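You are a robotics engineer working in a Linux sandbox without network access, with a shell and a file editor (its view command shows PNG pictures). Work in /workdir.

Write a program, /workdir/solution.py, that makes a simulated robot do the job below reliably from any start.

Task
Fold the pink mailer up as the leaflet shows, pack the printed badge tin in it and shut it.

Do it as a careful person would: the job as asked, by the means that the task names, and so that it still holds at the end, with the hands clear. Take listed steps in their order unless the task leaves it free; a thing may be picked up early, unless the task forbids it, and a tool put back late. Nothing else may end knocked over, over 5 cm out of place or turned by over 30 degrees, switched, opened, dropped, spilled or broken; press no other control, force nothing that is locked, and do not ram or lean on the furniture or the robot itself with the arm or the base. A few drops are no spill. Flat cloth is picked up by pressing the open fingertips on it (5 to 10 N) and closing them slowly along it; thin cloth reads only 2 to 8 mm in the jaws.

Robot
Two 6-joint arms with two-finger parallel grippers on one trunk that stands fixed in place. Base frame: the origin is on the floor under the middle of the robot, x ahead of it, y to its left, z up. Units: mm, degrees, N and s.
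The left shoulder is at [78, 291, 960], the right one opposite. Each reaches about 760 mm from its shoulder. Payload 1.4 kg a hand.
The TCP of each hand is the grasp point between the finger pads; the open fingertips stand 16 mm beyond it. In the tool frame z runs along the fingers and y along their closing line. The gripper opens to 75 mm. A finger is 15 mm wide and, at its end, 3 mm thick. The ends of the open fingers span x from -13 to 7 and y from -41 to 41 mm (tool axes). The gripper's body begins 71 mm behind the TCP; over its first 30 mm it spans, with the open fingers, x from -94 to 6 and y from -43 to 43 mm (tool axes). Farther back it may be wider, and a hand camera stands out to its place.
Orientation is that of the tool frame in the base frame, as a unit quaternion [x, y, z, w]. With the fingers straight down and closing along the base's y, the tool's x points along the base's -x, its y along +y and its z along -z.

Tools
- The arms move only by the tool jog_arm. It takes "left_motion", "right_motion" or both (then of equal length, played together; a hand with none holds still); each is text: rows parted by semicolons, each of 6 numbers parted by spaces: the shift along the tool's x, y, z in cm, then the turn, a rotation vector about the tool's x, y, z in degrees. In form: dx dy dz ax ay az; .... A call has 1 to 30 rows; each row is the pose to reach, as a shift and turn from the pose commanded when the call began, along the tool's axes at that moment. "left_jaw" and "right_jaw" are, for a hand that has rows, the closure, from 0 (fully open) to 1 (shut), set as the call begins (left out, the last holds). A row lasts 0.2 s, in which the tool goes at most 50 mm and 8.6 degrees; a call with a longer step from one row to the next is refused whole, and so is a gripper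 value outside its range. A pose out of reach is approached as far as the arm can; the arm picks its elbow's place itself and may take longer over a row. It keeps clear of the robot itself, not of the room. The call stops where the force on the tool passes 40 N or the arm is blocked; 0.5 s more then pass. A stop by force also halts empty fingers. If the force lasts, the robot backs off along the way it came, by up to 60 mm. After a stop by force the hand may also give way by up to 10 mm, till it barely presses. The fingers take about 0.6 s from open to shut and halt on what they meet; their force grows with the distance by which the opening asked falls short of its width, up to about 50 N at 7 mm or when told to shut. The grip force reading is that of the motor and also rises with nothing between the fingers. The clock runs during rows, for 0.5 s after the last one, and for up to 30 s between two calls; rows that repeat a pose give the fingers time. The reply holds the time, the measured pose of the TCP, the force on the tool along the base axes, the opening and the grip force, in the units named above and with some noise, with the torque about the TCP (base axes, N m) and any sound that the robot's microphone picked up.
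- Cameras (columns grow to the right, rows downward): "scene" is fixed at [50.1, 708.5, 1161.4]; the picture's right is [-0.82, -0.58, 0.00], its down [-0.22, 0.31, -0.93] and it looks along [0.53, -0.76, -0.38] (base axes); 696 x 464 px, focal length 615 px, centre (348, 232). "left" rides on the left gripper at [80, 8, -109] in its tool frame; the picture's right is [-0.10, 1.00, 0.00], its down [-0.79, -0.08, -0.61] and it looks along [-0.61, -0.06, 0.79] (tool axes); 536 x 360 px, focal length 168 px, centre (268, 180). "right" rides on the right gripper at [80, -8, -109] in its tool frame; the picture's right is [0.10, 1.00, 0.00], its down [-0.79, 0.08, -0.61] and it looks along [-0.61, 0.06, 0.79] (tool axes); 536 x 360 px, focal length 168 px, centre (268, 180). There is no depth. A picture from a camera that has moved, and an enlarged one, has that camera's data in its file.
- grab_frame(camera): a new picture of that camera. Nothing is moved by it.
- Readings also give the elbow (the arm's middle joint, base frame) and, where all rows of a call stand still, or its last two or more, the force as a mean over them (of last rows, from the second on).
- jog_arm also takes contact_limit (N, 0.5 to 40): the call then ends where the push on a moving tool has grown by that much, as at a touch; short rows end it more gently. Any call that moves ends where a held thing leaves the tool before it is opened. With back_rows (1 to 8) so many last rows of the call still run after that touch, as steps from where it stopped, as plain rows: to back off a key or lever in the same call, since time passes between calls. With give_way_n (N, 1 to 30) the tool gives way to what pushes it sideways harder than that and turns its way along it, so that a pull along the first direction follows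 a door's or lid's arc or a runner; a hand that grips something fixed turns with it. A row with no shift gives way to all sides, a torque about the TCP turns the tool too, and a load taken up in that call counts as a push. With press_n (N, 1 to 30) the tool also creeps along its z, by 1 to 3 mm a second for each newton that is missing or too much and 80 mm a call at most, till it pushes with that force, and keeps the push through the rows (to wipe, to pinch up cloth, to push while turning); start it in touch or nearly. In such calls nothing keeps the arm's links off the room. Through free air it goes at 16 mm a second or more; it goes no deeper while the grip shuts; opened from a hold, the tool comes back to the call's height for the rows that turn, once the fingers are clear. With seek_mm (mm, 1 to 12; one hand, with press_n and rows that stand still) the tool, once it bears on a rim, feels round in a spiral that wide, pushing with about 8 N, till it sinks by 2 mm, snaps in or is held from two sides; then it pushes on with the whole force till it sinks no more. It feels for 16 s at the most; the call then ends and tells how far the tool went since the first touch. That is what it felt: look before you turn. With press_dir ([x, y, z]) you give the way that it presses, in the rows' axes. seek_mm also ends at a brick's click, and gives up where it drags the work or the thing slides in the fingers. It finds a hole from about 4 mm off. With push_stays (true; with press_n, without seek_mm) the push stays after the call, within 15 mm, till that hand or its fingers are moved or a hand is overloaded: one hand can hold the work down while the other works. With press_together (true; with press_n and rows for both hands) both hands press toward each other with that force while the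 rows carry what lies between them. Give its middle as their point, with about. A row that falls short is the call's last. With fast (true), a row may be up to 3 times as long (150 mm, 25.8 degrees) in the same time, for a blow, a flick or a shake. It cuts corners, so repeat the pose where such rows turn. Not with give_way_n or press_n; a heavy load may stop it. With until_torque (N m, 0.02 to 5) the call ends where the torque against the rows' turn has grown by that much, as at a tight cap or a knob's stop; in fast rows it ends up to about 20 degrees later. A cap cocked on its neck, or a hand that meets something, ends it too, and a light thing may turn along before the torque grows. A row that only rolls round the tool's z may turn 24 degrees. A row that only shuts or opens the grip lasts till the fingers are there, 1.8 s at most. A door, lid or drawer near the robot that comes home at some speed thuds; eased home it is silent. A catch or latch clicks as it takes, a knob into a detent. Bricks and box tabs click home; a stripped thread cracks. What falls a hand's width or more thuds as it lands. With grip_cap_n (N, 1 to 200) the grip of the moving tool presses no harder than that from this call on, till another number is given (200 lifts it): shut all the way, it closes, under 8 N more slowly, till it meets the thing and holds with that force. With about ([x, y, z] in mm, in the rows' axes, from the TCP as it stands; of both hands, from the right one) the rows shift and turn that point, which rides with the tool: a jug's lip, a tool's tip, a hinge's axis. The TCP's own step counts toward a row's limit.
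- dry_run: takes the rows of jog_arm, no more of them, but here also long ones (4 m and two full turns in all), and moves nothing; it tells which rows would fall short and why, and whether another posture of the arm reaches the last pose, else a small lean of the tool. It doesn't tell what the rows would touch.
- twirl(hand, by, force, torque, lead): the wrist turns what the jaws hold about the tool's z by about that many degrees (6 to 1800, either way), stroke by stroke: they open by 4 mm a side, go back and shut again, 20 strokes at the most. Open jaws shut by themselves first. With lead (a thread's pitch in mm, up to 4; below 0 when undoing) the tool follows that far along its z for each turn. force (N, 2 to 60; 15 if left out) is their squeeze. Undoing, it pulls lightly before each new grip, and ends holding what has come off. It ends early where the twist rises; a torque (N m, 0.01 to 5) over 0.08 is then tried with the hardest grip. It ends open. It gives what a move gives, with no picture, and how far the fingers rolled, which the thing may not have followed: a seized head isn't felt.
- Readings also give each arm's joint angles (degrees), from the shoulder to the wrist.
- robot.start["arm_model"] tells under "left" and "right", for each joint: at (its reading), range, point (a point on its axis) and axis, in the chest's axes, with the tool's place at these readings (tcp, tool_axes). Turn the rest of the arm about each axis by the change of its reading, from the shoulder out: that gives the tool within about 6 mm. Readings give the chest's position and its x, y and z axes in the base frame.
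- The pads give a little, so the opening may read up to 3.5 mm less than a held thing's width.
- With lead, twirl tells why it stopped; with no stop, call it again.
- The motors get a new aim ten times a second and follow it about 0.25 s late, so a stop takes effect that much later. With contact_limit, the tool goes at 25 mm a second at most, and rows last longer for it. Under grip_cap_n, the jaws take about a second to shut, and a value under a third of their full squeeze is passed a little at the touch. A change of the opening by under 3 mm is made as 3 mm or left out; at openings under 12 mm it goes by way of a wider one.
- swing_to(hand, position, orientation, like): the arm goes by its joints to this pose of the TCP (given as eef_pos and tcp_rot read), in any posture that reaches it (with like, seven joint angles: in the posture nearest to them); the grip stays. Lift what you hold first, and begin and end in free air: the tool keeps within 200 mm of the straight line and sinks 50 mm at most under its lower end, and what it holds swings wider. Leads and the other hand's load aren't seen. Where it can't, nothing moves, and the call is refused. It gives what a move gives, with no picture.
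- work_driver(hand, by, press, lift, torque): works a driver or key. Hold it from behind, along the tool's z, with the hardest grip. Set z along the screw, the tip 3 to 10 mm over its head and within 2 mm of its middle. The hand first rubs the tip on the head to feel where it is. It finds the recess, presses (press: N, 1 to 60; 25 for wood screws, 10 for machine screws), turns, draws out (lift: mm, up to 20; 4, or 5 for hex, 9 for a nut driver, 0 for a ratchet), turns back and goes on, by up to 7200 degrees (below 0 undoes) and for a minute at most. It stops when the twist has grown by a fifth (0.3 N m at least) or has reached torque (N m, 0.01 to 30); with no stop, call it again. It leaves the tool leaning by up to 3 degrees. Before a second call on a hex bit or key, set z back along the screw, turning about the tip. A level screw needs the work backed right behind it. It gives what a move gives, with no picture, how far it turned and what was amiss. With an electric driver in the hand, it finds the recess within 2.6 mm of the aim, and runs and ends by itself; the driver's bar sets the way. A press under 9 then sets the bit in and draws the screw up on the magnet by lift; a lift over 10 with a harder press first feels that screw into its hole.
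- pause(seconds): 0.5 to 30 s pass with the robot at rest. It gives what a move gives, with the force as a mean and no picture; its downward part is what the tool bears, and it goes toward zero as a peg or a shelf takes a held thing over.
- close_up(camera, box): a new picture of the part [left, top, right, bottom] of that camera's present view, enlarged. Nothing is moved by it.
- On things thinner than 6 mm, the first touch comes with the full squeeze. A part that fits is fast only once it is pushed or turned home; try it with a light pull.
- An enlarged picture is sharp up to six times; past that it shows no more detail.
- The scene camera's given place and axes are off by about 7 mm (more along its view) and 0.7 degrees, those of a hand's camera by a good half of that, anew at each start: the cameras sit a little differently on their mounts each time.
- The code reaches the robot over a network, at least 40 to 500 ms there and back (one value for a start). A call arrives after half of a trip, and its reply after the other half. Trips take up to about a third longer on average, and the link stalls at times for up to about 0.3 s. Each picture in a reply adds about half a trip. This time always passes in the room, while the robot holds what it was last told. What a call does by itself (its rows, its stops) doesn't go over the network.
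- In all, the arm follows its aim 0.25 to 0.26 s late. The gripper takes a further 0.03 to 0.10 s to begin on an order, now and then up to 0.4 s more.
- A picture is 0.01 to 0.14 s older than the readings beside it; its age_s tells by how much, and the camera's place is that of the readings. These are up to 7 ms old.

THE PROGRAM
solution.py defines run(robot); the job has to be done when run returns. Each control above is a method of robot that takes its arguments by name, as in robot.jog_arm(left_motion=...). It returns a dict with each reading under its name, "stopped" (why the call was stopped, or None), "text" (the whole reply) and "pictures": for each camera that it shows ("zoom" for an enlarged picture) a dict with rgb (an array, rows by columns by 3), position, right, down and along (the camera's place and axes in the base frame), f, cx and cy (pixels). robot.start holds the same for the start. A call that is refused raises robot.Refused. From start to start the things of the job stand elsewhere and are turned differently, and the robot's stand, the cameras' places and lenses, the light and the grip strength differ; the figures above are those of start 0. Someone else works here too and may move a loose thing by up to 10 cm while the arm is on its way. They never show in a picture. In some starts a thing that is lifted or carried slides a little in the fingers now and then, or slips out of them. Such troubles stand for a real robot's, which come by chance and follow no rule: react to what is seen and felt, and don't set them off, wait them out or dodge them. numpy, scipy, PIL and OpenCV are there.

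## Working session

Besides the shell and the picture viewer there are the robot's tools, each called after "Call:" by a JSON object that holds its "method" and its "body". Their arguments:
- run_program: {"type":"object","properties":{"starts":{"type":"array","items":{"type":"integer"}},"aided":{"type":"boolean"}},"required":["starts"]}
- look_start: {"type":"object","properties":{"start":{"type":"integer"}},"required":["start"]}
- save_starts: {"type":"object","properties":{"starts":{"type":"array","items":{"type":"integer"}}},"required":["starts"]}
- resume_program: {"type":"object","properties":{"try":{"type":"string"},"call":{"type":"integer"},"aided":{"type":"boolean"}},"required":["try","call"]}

Start 0 reads:
t: 0.0
left_eef_pos: [297.0, 151.2, 1013.5]
left_tcp_rot: [0.002, 1.0, -0.005, 0.0]
left_wrist_force: [0.3, 0.1, -0.4]
left_wrist_torque: [0.01, 0.02, 0.02]
left_finger_gap: 75.0
left_finger_force: 0.2
left_joint angles: [27.6, 10.2, 0.0, 85.8, 83.7, 89.5, 27.5]
left_elbow: [119.0, 268.8, 1220.0]
right_eef_pos: [270.9, -455.3, 952.2]
right_tcp_rot: [0.003, 1.0, -0.004, 0.0]
right_wrist_force: [-0.1, -0.2, -0.1]
right_wrist_torque: [-0.03, -0.03, 0.02]
right_finger_gap: 75.0
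right_finger_force: 0.1
right_joint angles: [-31.2, 5.9, 0.0, 104.7, 69.1, 90.4, -30.9]
right_elbow: [100.0, -323.9, 1223.1]
chest position: [-0.1, 0.2, 960.0]
chest axes: [[1.0, -0.0004, 0.0], [0.0004, 1.0, 0.0], [0.0, 0.0, 1.0]]
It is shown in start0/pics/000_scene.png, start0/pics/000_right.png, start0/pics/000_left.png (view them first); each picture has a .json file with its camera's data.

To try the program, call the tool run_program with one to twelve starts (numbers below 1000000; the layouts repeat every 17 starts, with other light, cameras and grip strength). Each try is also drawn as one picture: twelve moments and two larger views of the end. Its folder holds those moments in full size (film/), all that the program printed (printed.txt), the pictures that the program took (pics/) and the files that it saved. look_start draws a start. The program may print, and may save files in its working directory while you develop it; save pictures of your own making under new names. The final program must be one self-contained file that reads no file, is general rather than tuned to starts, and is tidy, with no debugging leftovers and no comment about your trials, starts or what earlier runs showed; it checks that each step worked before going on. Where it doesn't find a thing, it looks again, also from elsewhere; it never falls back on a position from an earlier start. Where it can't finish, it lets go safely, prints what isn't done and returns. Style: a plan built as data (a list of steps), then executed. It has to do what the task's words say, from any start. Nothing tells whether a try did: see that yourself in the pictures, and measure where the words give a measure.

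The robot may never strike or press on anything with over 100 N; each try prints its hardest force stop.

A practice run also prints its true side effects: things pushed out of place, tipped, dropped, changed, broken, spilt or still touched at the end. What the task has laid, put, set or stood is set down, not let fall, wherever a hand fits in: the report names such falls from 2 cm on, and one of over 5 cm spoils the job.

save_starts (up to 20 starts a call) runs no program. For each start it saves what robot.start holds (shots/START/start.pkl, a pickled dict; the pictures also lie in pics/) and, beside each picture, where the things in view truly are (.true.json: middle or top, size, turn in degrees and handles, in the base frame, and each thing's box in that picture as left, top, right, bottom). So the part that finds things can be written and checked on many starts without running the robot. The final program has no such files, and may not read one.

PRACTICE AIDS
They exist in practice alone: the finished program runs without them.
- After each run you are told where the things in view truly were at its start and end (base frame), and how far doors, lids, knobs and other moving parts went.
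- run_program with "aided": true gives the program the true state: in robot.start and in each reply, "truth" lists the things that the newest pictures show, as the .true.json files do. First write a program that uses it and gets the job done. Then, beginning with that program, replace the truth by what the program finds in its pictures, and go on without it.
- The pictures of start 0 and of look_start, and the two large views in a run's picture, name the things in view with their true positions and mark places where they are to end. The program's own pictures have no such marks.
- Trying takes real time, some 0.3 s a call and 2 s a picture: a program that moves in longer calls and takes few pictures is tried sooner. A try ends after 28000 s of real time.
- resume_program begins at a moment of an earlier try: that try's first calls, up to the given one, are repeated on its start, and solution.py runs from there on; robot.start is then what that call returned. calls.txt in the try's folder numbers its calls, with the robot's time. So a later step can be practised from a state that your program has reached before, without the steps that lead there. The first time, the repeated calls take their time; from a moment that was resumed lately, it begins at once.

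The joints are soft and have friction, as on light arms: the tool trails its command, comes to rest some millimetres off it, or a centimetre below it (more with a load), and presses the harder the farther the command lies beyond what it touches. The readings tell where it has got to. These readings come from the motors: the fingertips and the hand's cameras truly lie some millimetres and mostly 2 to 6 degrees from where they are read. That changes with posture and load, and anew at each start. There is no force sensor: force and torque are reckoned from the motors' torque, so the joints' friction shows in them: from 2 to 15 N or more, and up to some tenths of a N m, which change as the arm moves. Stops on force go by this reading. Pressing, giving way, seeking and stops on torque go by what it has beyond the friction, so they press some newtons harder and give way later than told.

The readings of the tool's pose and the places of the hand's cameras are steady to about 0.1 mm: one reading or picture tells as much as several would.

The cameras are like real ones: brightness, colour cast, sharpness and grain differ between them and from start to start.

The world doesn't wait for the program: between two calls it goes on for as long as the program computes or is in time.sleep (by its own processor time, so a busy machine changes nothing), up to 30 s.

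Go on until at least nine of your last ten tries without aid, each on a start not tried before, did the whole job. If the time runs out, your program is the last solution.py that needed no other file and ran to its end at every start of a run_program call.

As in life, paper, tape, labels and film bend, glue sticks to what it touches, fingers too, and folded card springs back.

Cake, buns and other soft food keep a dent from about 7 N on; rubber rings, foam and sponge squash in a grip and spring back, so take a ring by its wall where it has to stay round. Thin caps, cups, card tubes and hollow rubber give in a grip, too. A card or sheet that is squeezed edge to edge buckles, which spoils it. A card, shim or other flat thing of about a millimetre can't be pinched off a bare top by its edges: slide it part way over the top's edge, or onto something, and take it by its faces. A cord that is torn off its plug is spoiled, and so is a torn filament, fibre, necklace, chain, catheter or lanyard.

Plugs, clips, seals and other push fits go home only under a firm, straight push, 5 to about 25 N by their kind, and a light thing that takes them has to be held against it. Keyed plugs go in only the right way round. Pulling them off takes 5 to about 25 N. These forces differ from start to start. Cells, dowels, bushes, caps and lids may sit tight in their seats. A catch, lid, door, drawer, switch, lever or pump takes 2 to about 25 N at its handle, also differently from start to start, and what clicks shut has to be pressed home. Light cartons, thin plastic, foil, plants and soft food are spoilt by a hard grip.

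```bash
cd /workdir; ls -laR . | head -50; cat start0/pics/*.json; nproc; free -g; python3 -V
```

```text
.:
total 16
drwxr-xr-x  4 agent agent 4096 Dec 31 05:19 .
drwxr-xr-x 22 root  root  4096 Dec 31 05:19 ..
drwxr-xr-x  2 agent agent 4096 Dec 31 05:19 pics
drwxr-xr-x  3 agent agent 4096 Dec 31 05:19 start0

./pics:
total 8
drwxr-xr-x 2 agent agent 4096 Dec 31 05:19 .
drwxr-xr-x 4 agent agent 4096 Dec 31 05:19 ..

./start0:
total 12
drwxr-xr-x 3 agent agent 4096 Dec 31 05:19 .
drwxr-xr-x 4 agent agent 4096 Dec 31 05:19 ..
drwxr-xr-x 2 agent agent 4096 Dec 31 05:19 pics

./start0/pics:
total 1088
drwxr-xr-x 2 agent agent   4096 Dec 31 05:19 .
drwxr-xr-x 3 agent agent   4096 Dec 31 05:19 ..
-rw-r--r-- 1 agent agent    197 Jan  1  1970 000_left.json
-rw-r--r-- 1 agent agent 319955 Jan  1  1970 000_left.png
-rw-r--r-- 1 agent agent    197 Jan  1  1970 000_right.json
-rw-r--r-- 1 agent agent 280836 Jan  1  1970 000_right.png
-rw-r--r-- 1 agent agent    195 Jan  1  1970 000_scene.json
-rw-r--r-- 1 agent agent 486689 Jan  1  1970 000_scene.png
{"position": [217.7, 159.5, 1123.1], "right": [0.1007, 0.9949, -0.0108], "down": [0.7862, -0.073, 0.6136], "along": [0.6097, -0.0703, -0.7895], "f": 167.7, "cx": 268.0, "cy": 180.0, "age_s": 0.046}{"position": [191.7, -463.5, 1060.7], "right": [-0.0915, 0.9957, -0.0093], "down": [0.7864, 0.078, 0.6127], "along": [0.6108, 0.0487, -0.7902], "f": 167.7, "cx": 268.0, "cy": 180.0, "age_s": 0.026}{"position": [50.1, 708.5, 1161.4], "right": [-0.817, -0.5767, 0.0], "down": [-0.2173, 0.3079, -0.9263], "along": [0.5341, -0.7567, -0.3769], "f": 615.4, "cx": 348.0, "cy": 232.0, "age_s": 0.018}2
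               total        used        free      shared  buff/cache   available
Mem:               3           0           3           0           0           3
Swap:              0           0           0
Python 3.13.15
```

View /workdir/start0/pics/000_scene.png

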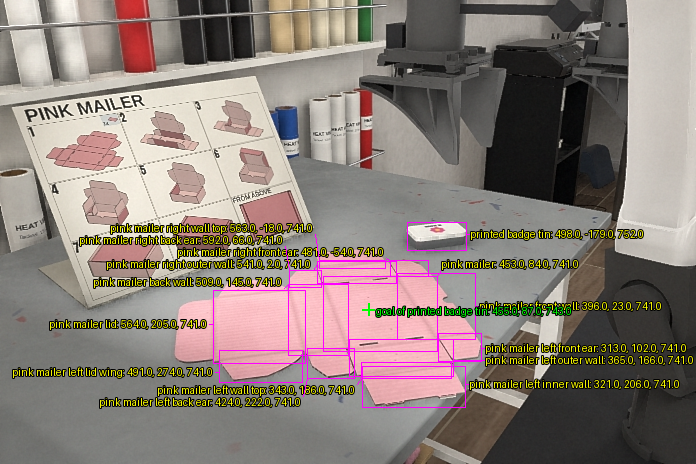

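View /workdir/start0/pics/000_right.png

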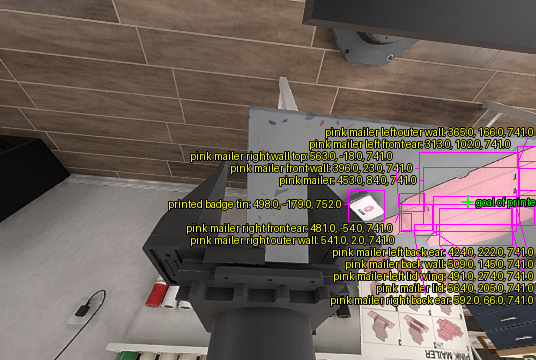

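View /workdir/start0/pics/000_left.png

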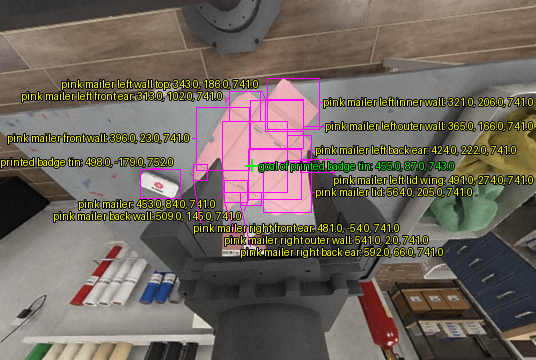

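Call:
{"method": "save_starts", "body": {"starts": [0,1,2,3,4,5,6,7,8,9,10,11,12,13,14,15,16]}}

```text
shots/0: start.pkl, pics/000_scene.true.json, pics/000_right.true.json, pics/000_left.true.json
shots/1: start.pkl, pics/000_scene.true.json, pics/000_right.true.json, pics/000_left.true.json
shots/2: start.pkl, pics/000_scene.true.json, pics/000_right.true.json, pics/000_left.true.json
shots/3: start.pkl, pics/000_scene.true.json, pics/000_right.true.json, pics/000_left.true.json
shots/4: start.pkl, pics/000_scene.true.json, pics/000_right.true.json, pics/000_left.true.json
shots/5: start.pkl, pics/000_scene.true.json, pics/000_right.true.json, pics/000_left.true.json
shots/6: start.pkl, pics/000_scene.true.json, pics/000_right.true.json, pics/000_left.true.json
shots/7: start.pkl, pics/000_scene.true.json, pics/000_right.true.json, pics/000_left.true.json
shots/8: start.pkl, pics/000_scene.true.json, pics/000_right.true.json, pics/000_left.true.json
shots/9: start.pkl, pics/000_scene.true.json, pics/000_right.true.json, pics/000_left.true.json
shots/10: start.pkl, pics/000_scene.true.json, pics/000_right.true.json, pics/000_left.true.json
shots/11: start.pkl, pics/000_scene.true.json, pics/000_right.true.json, pics/000_left.true.json
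shots/12: start.pkl, pics/000_scene.true.json, pics/000_right.true.json, pics/000_left.true.json
shots/13: start.pkl, pics/000_scene.true.json, pics/000_right.true.json, pics/000_left.true.json
shots/14: start.pkl, pics/000_scene.true.json, pics/000_right.true.json, pics/000_left.true.json
shots/15: start.pkl, pics/000_scene.true.json, pics/000_right.true.json, pics/000_left.true.json
shots/16: start.pkl, pics/000_scene.true.json, pics/000_right.true.json, pics/000_left.true.json
```

```bash
cd /workdir; ls -R shots/0; cat shots/0/pics/000_scene.true.json; python3 -c "
import pickle,pprint
d=pickle.load(open('shots/0/start.pkl','rb'))
for k,v in d.items():
    if k!='pictures': print(k, v)
print({k:{a:(b if a!='rgb' else b.shape) for a,b in v.items()} for k,v in d['pictures'].items()})
"; pip list 2>/dev/null
```

```text
shots/0:
pics
start.pkl

shots/0/pics:
000_left.json
000_left.png
000_left.true.json
000_right.json
000_right.png
000_right.true.json
000_scene.json
000_scene.png
000_scene.true.json
{"time_s": 0.0, "things": [{"name": "pink mailer", "centre": [453.0, 84.0, 741.0], "size": [186.0, 113.0, 3.0], "yaw": -43.0, "tilt": 0, "foot_top_z": [740.0, 743.0], "box": [323, 276, 437, 351]}, {"name": "printed badge tin", "centre": [498.0, -179.0, 752.0], "size": [95.0, 55.0, 24.0], "yaw": 51.0, "tilt": 0, "foot_top_z": [740.0, 764.0], "box": [407, 222, 466, 250]}, {"name": "pink mailer inside", "top": [455.0, 87.0, 743.0], "size": [142.0, 86.0], "yaw": -43.0}, {"name": "pink mailer left front ear", "centre": [313.0, 102.0, 741.0], "handles": [[301.0, 118.0, 741.0]], "moves": "turns", "axis": [0.68, 0.73, 0.0], "pivot": [330.0, 84.0, 741.0], "now": -0.0, "shut_open": [90.0, 0.0], "box": [438, 333, 481, 361]}, {"name": "pink mailer left wall top", "centre": [343.0, 186.0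, 741.0], "moves": "turns", "axis": [0.68, 0.73, 0.0], "pivot": [345.0, 183.0, 741.0], "now": 0.0, "shut_open": [90.0, 0.0], "box": [361, 362, 451, 378]}, {"name": "pink mailer left inner wall", "centre": [321.0, 206.0, 741.0], "handles": [[308.0, 218.0, 741.0]], "moves": "turns", "axis": [0.68, 0.73, 0.0], "pivot": [340.0, 188.0, 741.0], "now": 0.0, "shut_open": [90.0, 0.0], "box": [362, 366, 465, 407]}, {"name": "pink mailer left outer wall", "centre": [365.0, 166.0, 741.0], "moves": "turns", "axis": [0.68, 0.73, 0.0], "pivot": [384.0, 147.0, 741.0], "now": -0.0, "shut_open": [90.0, 0.0], "box": [349, 339, 453, 376]}, {"name": "pink mailer left back ear", "centre": [424.0, 222.0, 741.0], "handles": [[407.0, 232.0, 741.0]], "moves": "turns", "axis": [0.68, 0.73, 0.0], "pivot": [444.0, 207.0, 741.0], "now": 0.0, "shut_open": [90.0, 0.0], "box": [307, 348, 354, 378]}, {"name": "pink mailer front wall", "centre": [396.0, 23.0, 741.0], "moves": "turns", "axis": [-0.73, 0.68, 0.0], "pivot": [414.0, 43.0, 741.0], "now": 0.0, "shut_open": [90.0, 0.0], "box": [397, 273, 475, 339]}, {"name": "pink mailer back wall", "centre": [509.0, 145.0, 741.0], "moves": "turns", "axis": [0.73, -0.68, 0.0], "pivot": [491.0, 125.0, 741.0], "now": -0.0, "shut_open": [90.0, 0.0], "box": [288, 284, 348, 355]}, {"name": "pink mailer left lid wing", "centre": [491.0, 274.0, 741.0], "handles": [[487.0, 295.0, 741.0]], "moves": "turns", "axis": [0.68, 0.73, 0.0], "pivot": [503.0, 259.0, 741.0], "now": 0.0, "shut_open": [90.0, 0.0], "box": [219, 350, 302, 382]}, {"name": "pink mailer lid", "centre": [564.0, 205.0, 741.0], "moves": "turns", "axis": [0.73, -0.68, 0.0], "pivot": [527.0, 164.0, 741.0], "now": -0.0, "shut_open": [90.0, 0.0], "box": [213, 290, 305, 363]}, {"name": "pink mailer right front ear",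 "centre": [481.0, -54.0, 741.0], "handles": [[498.0, -64.0, 741.0]], "moves": "turns", "axis": [-0.68, -0.73, 0.0], "pivot": [462.0, -39.0, 741.0], "now": -0.0, "shut_open": [90.0, 0.0], "box": [390, 260, 428, 276]}, {"name": "pink mailer right outer wall", "centre": [541.0, 2.0, 741.0], "moves": "turns", "axis": [-0.68, -0.73, 0.0], "pivot": [521.0, 21.0, 741.0], "now": -0.0, "shut_open": [90.0, 0.0], "box": [317, 261, 396, 283]}, {"name": "pink mailer right back ear", "centre": [592.0, 66.0, 741.0], "handles": [[604.0, 50.0, 741.0]], "moves": "turns", "axis": [-0.68, -0.73, 0.0], "pivot": [576.0, 84.0, 741.0], "now": 0.0, "shut_open": [90.0, 0.0], "box": [289, 270, 321, 287]}, {"name": "pink mailer right wall top", "centre": [563.0, -18.0, 741.0], "moves": "turns", "axis": [-0.68, -0.73, 0.0], "pivot": [560.0, -15.0, 741.0], "now": 0.0, "shut_open": [90.0, 0.0], "box": [319, 260, 385, 268]}]}stopped None
text t: 0.0
left_eef_pos: [297.0, 151.2, 1013.5]
left_tcp_rot: [0.002, 1.0, -0.005, 0.0]
left_wrist_force: [0.3, 0.1, -0.4]
left_wrist_torque: [0.01, 0.02, 0.02]
left_finger_gap: 75.0
left_finger_force: 0.2
left_joint angles: [27.6, 10.2, 0.0, 85.8, 83.7, 89.5, 27.5]
left_elbow: [119.0, 268.8, 1220.0]
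right_eef_pos: [270.9, -455.3, 952.2]
right_tcp_rot: [0.003, 1.0, -0.004, 0.0]
right_wrist_force: [-0.1, -0.2, -0.1]
right_wrist_torque: [-0.03, -0.03, 0.02]
right_finger_gap: 75.0
right_finger_force: 0.1
right_joint angles: [-31.2, 5.9, 0.0, 104.7, 69.1, 90.4, -30.9]
right_elbow: [100.0, -323.9, 1223.1]
chest position: [-0.1, 0.2, 960.0]
chest axes: [[1.0, -0.0004, 0.0], [0.0004, 1.0, 0.0], [0.0, 0.0, 1.0]]
t 0.0
left_eef_pos [297.0, 151.2, 1013.5]
left_tcp_rot [0.002, 1.0, -0.005, 0.0]
left_wrist_force [0.3, 0.1, -0.4]
left_wrist_torque [0.01, 0.02, 0.02]
left_finger_gap 75.0
left_finger_force 0.2
left_joint angles [27.6, 10.2, 0.0, 85.8, 83.7, 89.5, 27.5]
left_elbow [119.0, 268.8, 1220.0]
right_eef_pos [270.9, -455.3, 952.2]
right_tcp_rot [0.003, 1.0, -0.004, 0.0]
right_wrist_force [-0.1, -0.2, -0.1]
right_wrist_torque [-0.03, -0.03, 0.02]
right_finger_gap 75.0
right_finger_force 0.1
right_joint angles [-31.2, 5.9, 0.0, 104.7, 69.1, 90.4, -30.9]
right_elbow [100.0, -323.9, 1223.1]
chest position [-0.1, 0.2, 960.0]
chest axes [[1.0, -0.0004, 0.0], [0.0004, 1.0, 0.0], [0.0, 0.0, 1.0]]
arm_model {'left': {'at': [27.63, 10.22, 0.0, 85.79, 83.74, 89.48, 27.48], 'range': [[-148.0, 173.0], [-88.0, 118.0], [0.0, 0.0], [2.0, 175.0], [-88.0, 88.0], [2.0, 178.0], [-118.0, 118.0]], 'point': [[60.0, 300.0, -40.9], [77.7, 290.7, 0.0], [77.7, 290.7, 0.0], [119.2, 269.0, 259.8], [340.6, 153.1, 293.8], [375.9, 134.6, 220.0], [340.9, 152.6, 184.5]], 'axis': [[0.0, 0.0, -1.0], [0.4637, 0.886, 0.0], [0.0, 0.0, 0.0], [0.4637, 0.886, 0.0], [0.4637, 0.886, 0.0], [0.886, -0.4637, 0.0043], [0.0004, 0.01, 1.0]], 'slides': [False, False, False, False, False, False, False], 'tcp': [296.9, 151.4, 53.5], 'tool_axes': [[-1.0, 0.0026, 0.0004], [0.0026, 0.9999, -0.01], [-0.0004, -0.01, -1.0]]}, 'right':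 {'at': [-31.15, 5.93, 0.0, 104.66, 69.14, 90.38, -30.86], 'range': [[-148.0, 173.0], [-88.0, 118.0], [0.0, 0.0], [2.0, 175.0], [-88.0, 88.0], [2.0, 178.0], [-118.0, 118.0]], 'point': [[60.0, -300.0, -40.9], [77.1, -310.3, 0.0], [77.1, -310.3, 0.0], [100.5, -324.4, 262.6], [314.8, -454.0, 232.6], [348.9, -474.6, 158.7], [315.1, -454.5, 123.3]], 'axis': [[0.0, 0.0, 1.0], [0.5173, 0.8558, 0.0], [0.0, 0.0, 0.0], [0.5173, 0.8558, 0.0], [0.5173, 0.8558, 0.0], [-0.8558, 0.5173, -0.0046], [0.0005, -0.008, -1.0]], 'slides': [False, False, False, False, False, False, False], 'tcp': [271.2, -455.3, -7.8], 'tool_axes': [[-1.0, 0.0052, -0.0006], [0.0052, 1.0, -0.008], [0.0005, -0.008, -1.0]]}}
{'scene': {'position': array([  50.1,  708.5, 1161.4]), 'right': array([-0.817 , -0.5767,  0.    ]), 'down': array([-0.2173,  0.3079, -0.9263]), 'along': array([ 0.5341, -0.7567, -0.3769]), 'f': 615.4, 'cx': 348.0, 'cy': 232.0, 'age_s': 0.018, 'rgb': (464, 696, 3)}, 'right': {'position': array([ 191.7, -463.5, 1060.7]), 'right': array([-0.0915,  0.9957, -0.0093]), 'down': array([0.7864, 0.078 , 0.6127]), 'along': array([ 0.6108,  0.0487, -0.7902]), 'f': 167.7, 'cx': 268.0, 'cy': 180.0, 'age_s': 0.026, 'rgb': (360, 536, 3)}, 'left': {'position': array([ 217.7,  159.5, 1123.1]), 'right': array([ 0.1007,  0.9949, -0.0108]), 'down': array([ 0.7862, -0.073 ,  0.6136]), 'along': array([ 0.6097, -0.0703, -0.7895]), 'f': 167.7, 'cx': 268.0, 'cy': 180.0, 'age_s': 0.046, 'rgb': (360, 536, 3)}}
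```

View /workdir/shots/0/pics/000_scene.png

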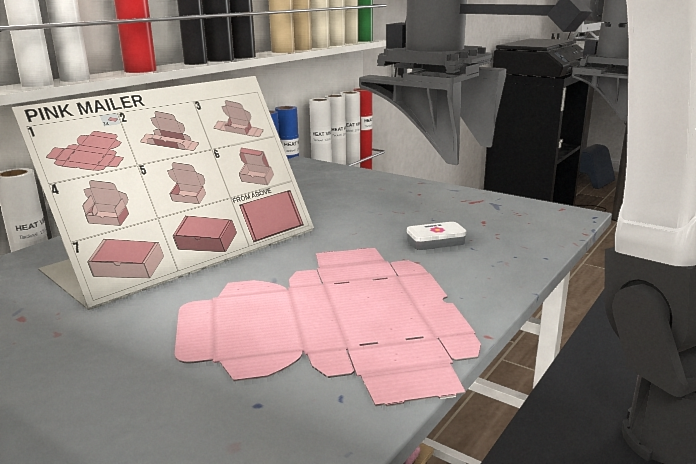

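```bash
cd /workdir; mkdir -p tmp; python3 -c "
from PIL import Image
import json
for k,rng in enumerate([range(0,6),range(6,12),range(12,17)]):
    M=Image.new('RGB',(696*2,464*3))
    for j,i in enumerate(rng):
        M.paste(Image.open(f'shots/{i}/pics/000_scene.png'),((j%2)*696,(j//2)*464))
    M.save(f'tmp/m{k}.png')
import pickle
for i in range(17):
    T={}
    for c in ['scene','left','right']:
        for t in json.load(open(f'shots/{i}/pics/000_{c}.true.json'))['things']: T[t['name']]=t
    d=pickle.load(open(f'shots/{i}/start.pkl','rb'))
    print(i,d['chest position'],d['left_eef_pos'],d['right_eef_pos'],d['pictures']['scene']['position'],d['pictures']['scene']['f'],d['pictures']['left']['f'])
    for n,t in T.items():
        if 'size' in t: print('   ',n,t.get('centre',t.get('top')),t['size'],t['yaw'])
"
```

```text
0 [-0.1, 0.2, 960.0] [297.0, 151.2, 1013.5] [270.9, -455.3, 952.2] [  50.1  708.5 1161.4] 615.4 167.7
    pink mailer [453.0, 84.0, 741.0] [186.0, 113.0, 3.0] -43.0
    printed badge tin [498.0, -179.0, 752.0] [95.0, 55.0, 24.0] 51.0
    pink mailer inside [455.0, 87.0, 743.0] [142.0, 86.0] -43.0
1 [-0.0, -0.0, 960.1] [187.1, 623.7, 953.0] [271.9, 14.0, 954.2] [ 111.3 1425.7 1171.4] 637.4 167.7
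    pink mailer [372.0, 339.0, 741.0] [186.0, 113.0, 3.0] -60.0
    printed badge tin [361.0, -11.0, 752.0] [95.0, 55.0, 24.0] -26.0
    pink mailer inside [375.0, 341.0, 743.0] [142.0, 86.0] -60.0
    shirt tote [452.0, 845.0, 770.0] [250.0, 460.0, 60.0] -90.0
2 [0.0, 0.1, 960.0] [360.2, 160.1, 953.6] [266.2, -456.2, 974.8] [ 125.9  732.5 1241.1] 544.7 167.7
    pink mailer [308.0, 65.0, 741.0] [186.0, 113.0, 3.0] 16.0
    printed badge tin [326.0, -163.0, 752.0] [95.0, 55.0, 24.0] 158.0
    pink mailer inside [306.0, 69.0, 743.0] [142.0, 86.0] 16.0
3 [0.0, 0.1, 959.8] [314.7, 108.8, 954.0] [260.1, -464.6, 1019.7] [ 282.7  761.3 1105.8] 572.7 167.7
    pink mailer [467.0, 47.0, 741.0] [186.0, 113.0, 3.0] 45.0
    printed badge tin [502.0, -166.0, 752.0] [95.0, 55.0, 24.0] 76.0
    pink mailer inside [464.0, 49.0, 743.0] [142.0, 86.0] 45.0
4 [-0.2, -0.0, 960.0] [325.6, 262.4, 1003.7] [272.1, -13.3, 977.6] [ 350.6  977.4 1091.1] 637.4 167.7
    pink mailer [369.0, 231.0, 741.0] [186.0, 113.0, 3.0] 35.0
    printed badge tin [361.0, -168.0, 752.0] [95.0, 55.0, 24.0] 177.0
    pink mailer inside [366.0, 234.0, 743.0] [142.0, 86.0] 35.0
5 [0.1, -0.0, 959.9] [248.4, 354.8, 976.4] [314.5, -350.1, 948.6] [  65.1  906.5 1043.4] 637.4 167.7
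    pink mailer [353.0, 272.0, 741.0] [186.0, 113.0, 3.0] -94.0
    printed badge tin [410.0, -36.0, 752.0] [95.0, 55.0, 24.0] -76.0
    pink mailer inside [357.0, 272.0, 743.0] [142.0, 86.0] -94.0
6 [-0.1, -0.1, 960.0] [355.3, 168.9, 953.4] [349.8, -494.4, 952.8] [  98.1  658.4 1235.8] 579.4 167.7
    pink mailer [455.0, 126.0, 741.0] [186.0, 113.0, 3.0] -94.0
    printed badge tin [486.0, -176.0, 752.0] [95.0, 55.0, 24.0] 115.0
    pink mailer inside [459.0, 126.0, 743.0] [142.0, 86.0] -94.0
7 [0.1, 0.0, 960.1] [340.3, 202.0, 953.0] [264.5, -65.7, 975.3] [ 147.7 -711.5 1095.8] 627.4 167.7
    pink mailer [414.0, 132.0, 741.0] [186.0, 113.0, 3.0] -99.0
    printed badge tin [447.0, -219.0, 752.0] [95.0, 55.0, 24.0] 117.0
    pink mailer inside [418.0, 131.0, 743.0] [142.0, 86.0] -99.0
8 [0.1, -0.0, 959.8] [351.2, 177.6, 953.3] [316.2, -105.9, 953.6] [  76.6  803.  1187.7] 637.4 167.7
    pink mailer [373.0, 115.0, 741.0] [186.0, 113.0, 3.0] -54.0
    printed badge tin [403.0, -208.0, 752.0] [95.0, 55.0, 24.0] 65.0
    pink mailer inside [376.0, 118.0, 743.0] [142.0, 86.0] -54.0
9 [0.1, -0.1, 960.2] [299.2, 258.5, 1025.1] [300.7, -392.0, 949.9] [ 335.   856.5 1234.5] 560.1 167.7
    pink mailer [460.0, 217.0, 741.0] [186.0, 113.0, 3.0] -99.0
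    printed badge tin [510.0, -37.0, 752.0] [95.0, 55.0, 24.0] -32.0
    pink mailer inside [463.0, 216.0, 743.0] [142.0, 86.0] -99.0
10 [0.1, 0.1, 960.1] [325.7, 82.3, 953.6] [341.4, -197.7, 953.4] [   2.1  612.1 1208.1] 607.3 167.7
    pink mailer [350.0, 52.0, 741.0] [186.0, 113.0, 3.0] -93.0
    printed badge tin [387.0, -255.0, 752.0] [95.0, 55.0, 24.0] 137.0
    pink mailer inside [354.0, 52.0, 743.0] [142.0, 86.0] -93.0
11 [-0.0, 0.1, 960.1] [231.5, 603.3, 954.8] [308.1, -382.4, 950.5] [ -12.2 1310.5 1269.2] 637.4 167.7
    pink mailer [480.0, 286.0, 741.0] [186.0, 113.0, 3.0] 61.0
    printed badge tin [523.0, -117.0, 752.0] [95.0, 55.0, 24.0] -58.0
    pink mailer inside [477.0, 288.0, 743.0] [142.0, 86.0] 61.0
    shirt tote [552.0, 845.0, 770.0] [250.0, 460.0, 60.0] -90.0
12 [0.1, 0.1, 960.2] [297.4, 154.5, 995.9] [323.8, -83.0, 952.9] [ 148.1  889.4 1218.5] 637.4 167.7
    pink mailer [409.0, 108.0, 741.0] [186.0, 113.0, 3.0] -116.0
    printed badge tin [450.0, -115.0, 752.0] [95.0, 55.0, 24.0] 138.0
    pink mailer inside [413.0, 106.0, 743.0] [142.0, 86.0] -116.0
13 [-0.0, 0.2, 960.0] [363.0, 293.4, 951.5] [287.0, -427.6, 951.7] [  -1.2 1091.2 1119.3] 637.4 167.7
    pink mailer [420.0, 148.0, 741.0] [186.0, 113.0, 3.0] -98.0
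    printed badge tin [464.0, -148.0, 752.0] [95.0, 55.0, 24.0] -80.0
    pink mailer inside [424.0, 148.0, 743.0] [142.0, 86.0] -98.0
14 [0.2, -0.1, 959.9] [345.9, 188.7, 951.9] [286.2, -430.7, 950.1] [  87.9  743.1 1128.5] 571.2 167.7
    pink mailer [470.0, 161.0, 741.0] [186.0, 113.0, 3.0] -76.0
    printed badge tin [520.0, -170.0, 752.0] [95.0, 55.0, 24.0] 20.0
    pink mailer inside [474.0, 162.0, 743.0] [142.0, 86.0] -76.0
15 [-0.2, 0.1, 960.0] [321.2, 229.8, 952.0] [325.2, -75.7, 952.2] [  60.9  769.7 1108.3] 637.4 167.7
    pink mailer [419.0, 141.0, 741.0] [186.0, 113.0, 3.0] -99.0
    printed badge tin [426.0, -218.0, 752.0] [95.0, 55.0, 24.0] -117.0
    pink mailer inside [423.0, 141.0, 743.0] [142.0, 86.0] -99.0
16 [-0.1, 0.2, 960.1] [307.7, 368.7, 952.7] [308.5, -377.5, 951.3] [ 176.5  890.  1137.8] 581.1 167.7
    pink mailer [380.0, 241.0, 741.0] [186.0, 113.0, 3.0] -76.0
    printed badge tin [387.0, -121.0, 752.0] [95.0, 55.0, 24.0] -165.0
    pink mailer inside [384.0, 242.0, 743.0] [142.0, 86.0] -76.0
```

View /workdir/tmp/m0.png

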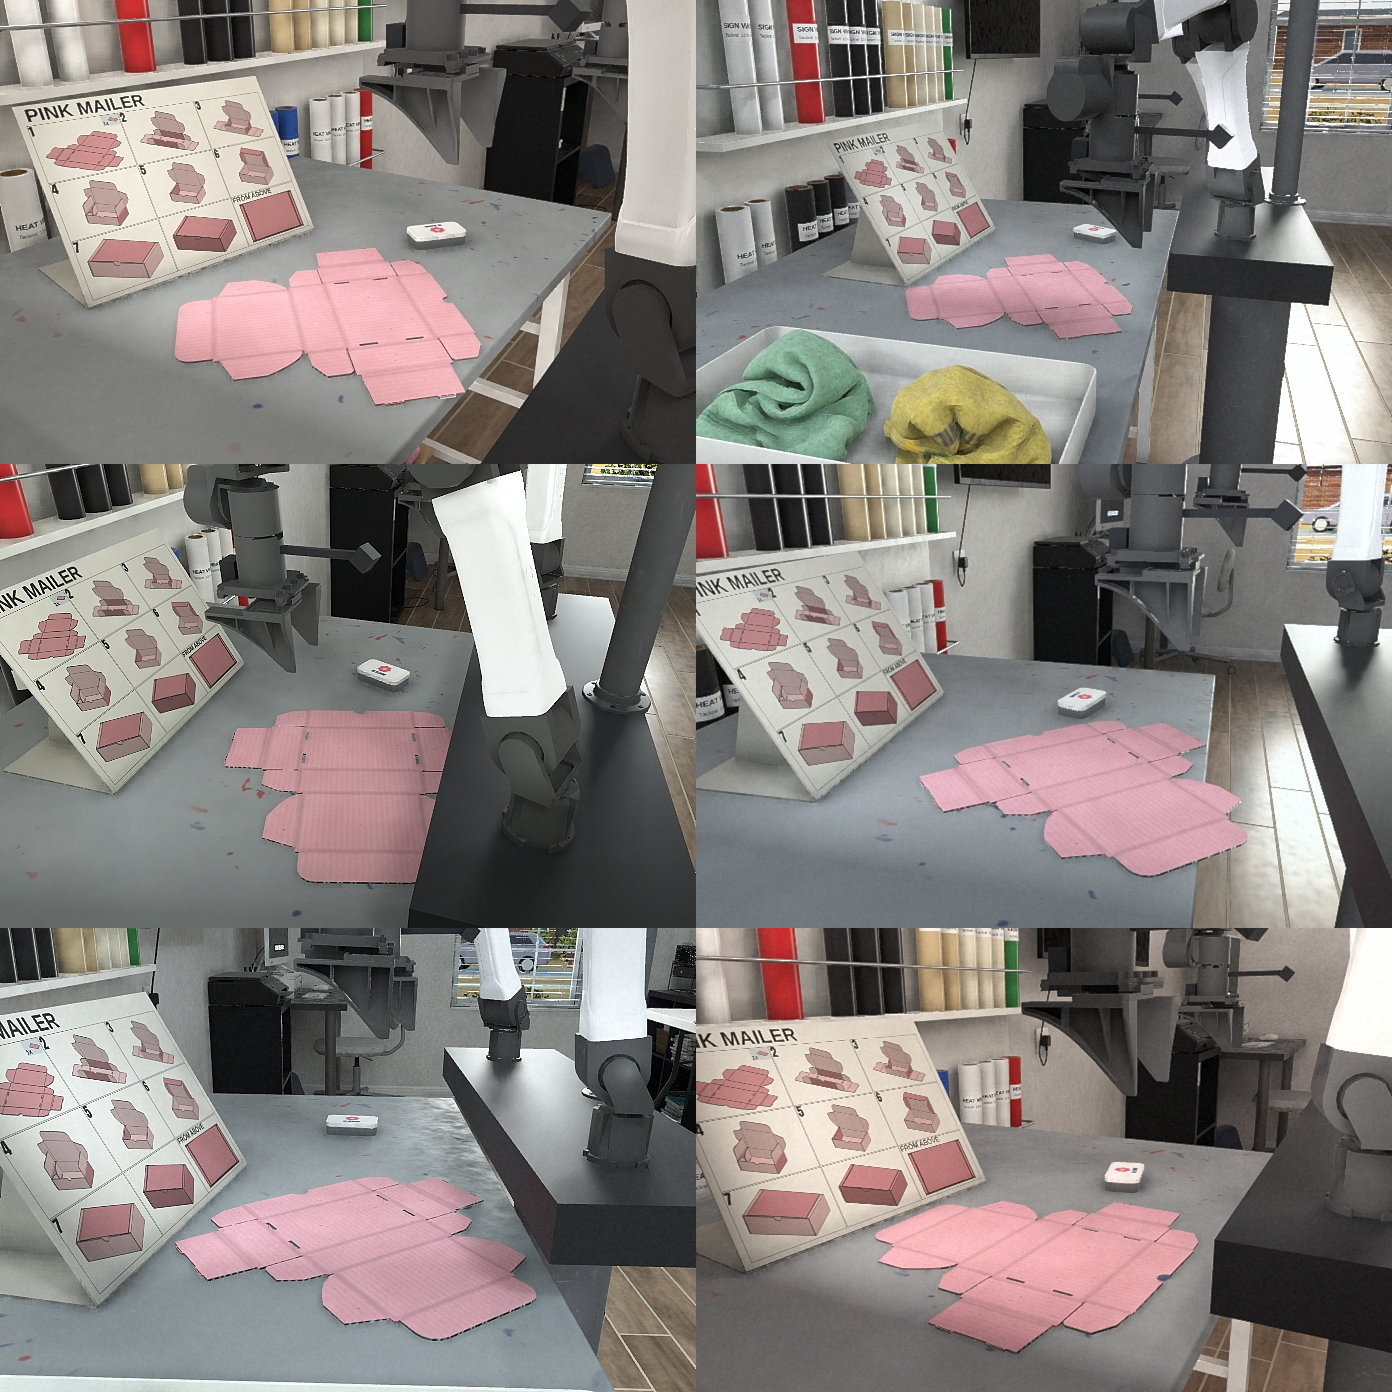

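View /workdir/tmp/m1.png

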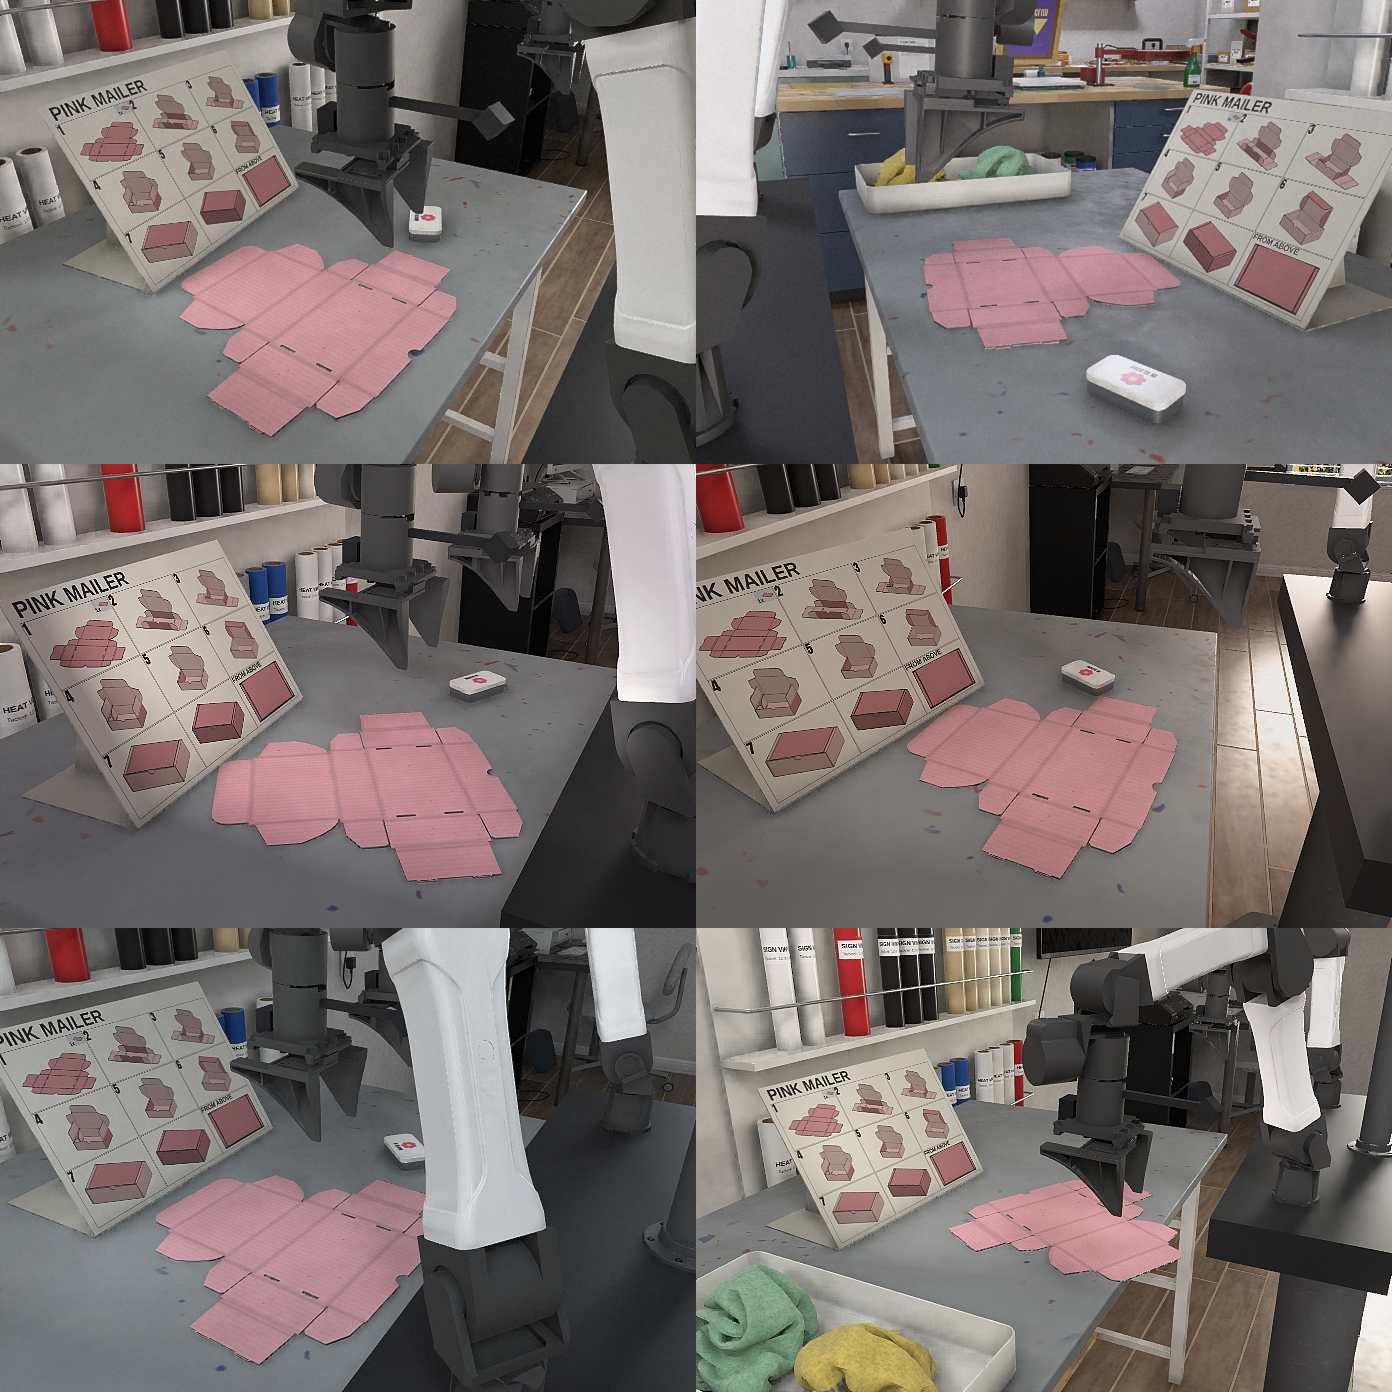

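View /workdir/tmp/m2.png

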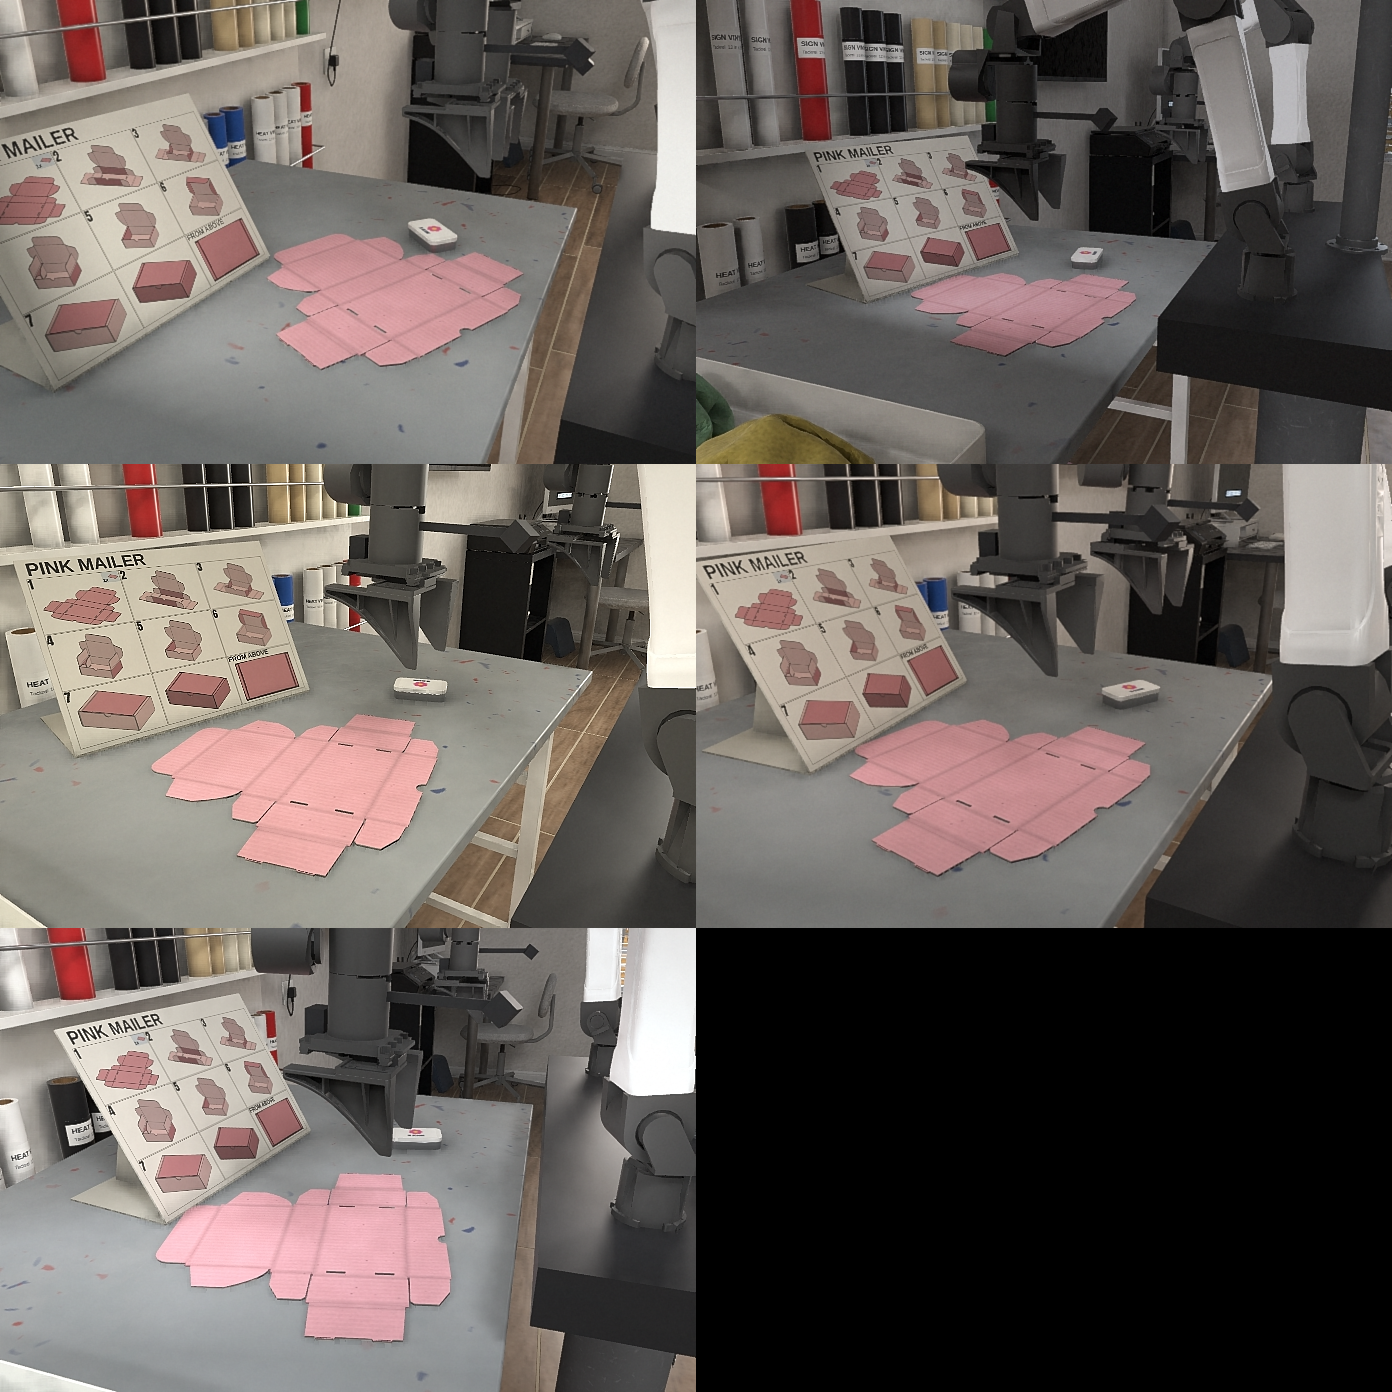

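```bash
cd /workdir; cat > solution.py <<'E'
import numpy as np, json
from PIL import Image
def run(robot):
    def cu(name,cam,box):
        r=robot.close_up(camera=cam,box=box)
        p=r['pictures']['zoom']
        Image.fromarray(p['rgb']).save(name+'.png')
        print(name,p['rgb'].shape,{k:v for k,v in p.items() if k!='rgb'})
        return r
    cu('leaf','scene',[10,70,320,300])
    cu('leaf1','scene',[20,100,140,180])
    cu('leaf2','scene',[110,90,230,170])
    cu('leaf3','scene',[180,85,300,165])
    cu('leaf4','scene',[35,155,155,235])
    cu('leaf5','scene',[125,135,245,215])
    cu('leaf6','scene',[190,120,310,200])
    cu('leaf7','scene',[60,180,320,295])
    cu('grip','scene',[300,0,560,220])
    r=cu('blank','scene',[140,230,450,430])
    print(r['text'])
    print(json.dumps(r.get('truth'),indent=0))
E
```

```text
(no output)
```

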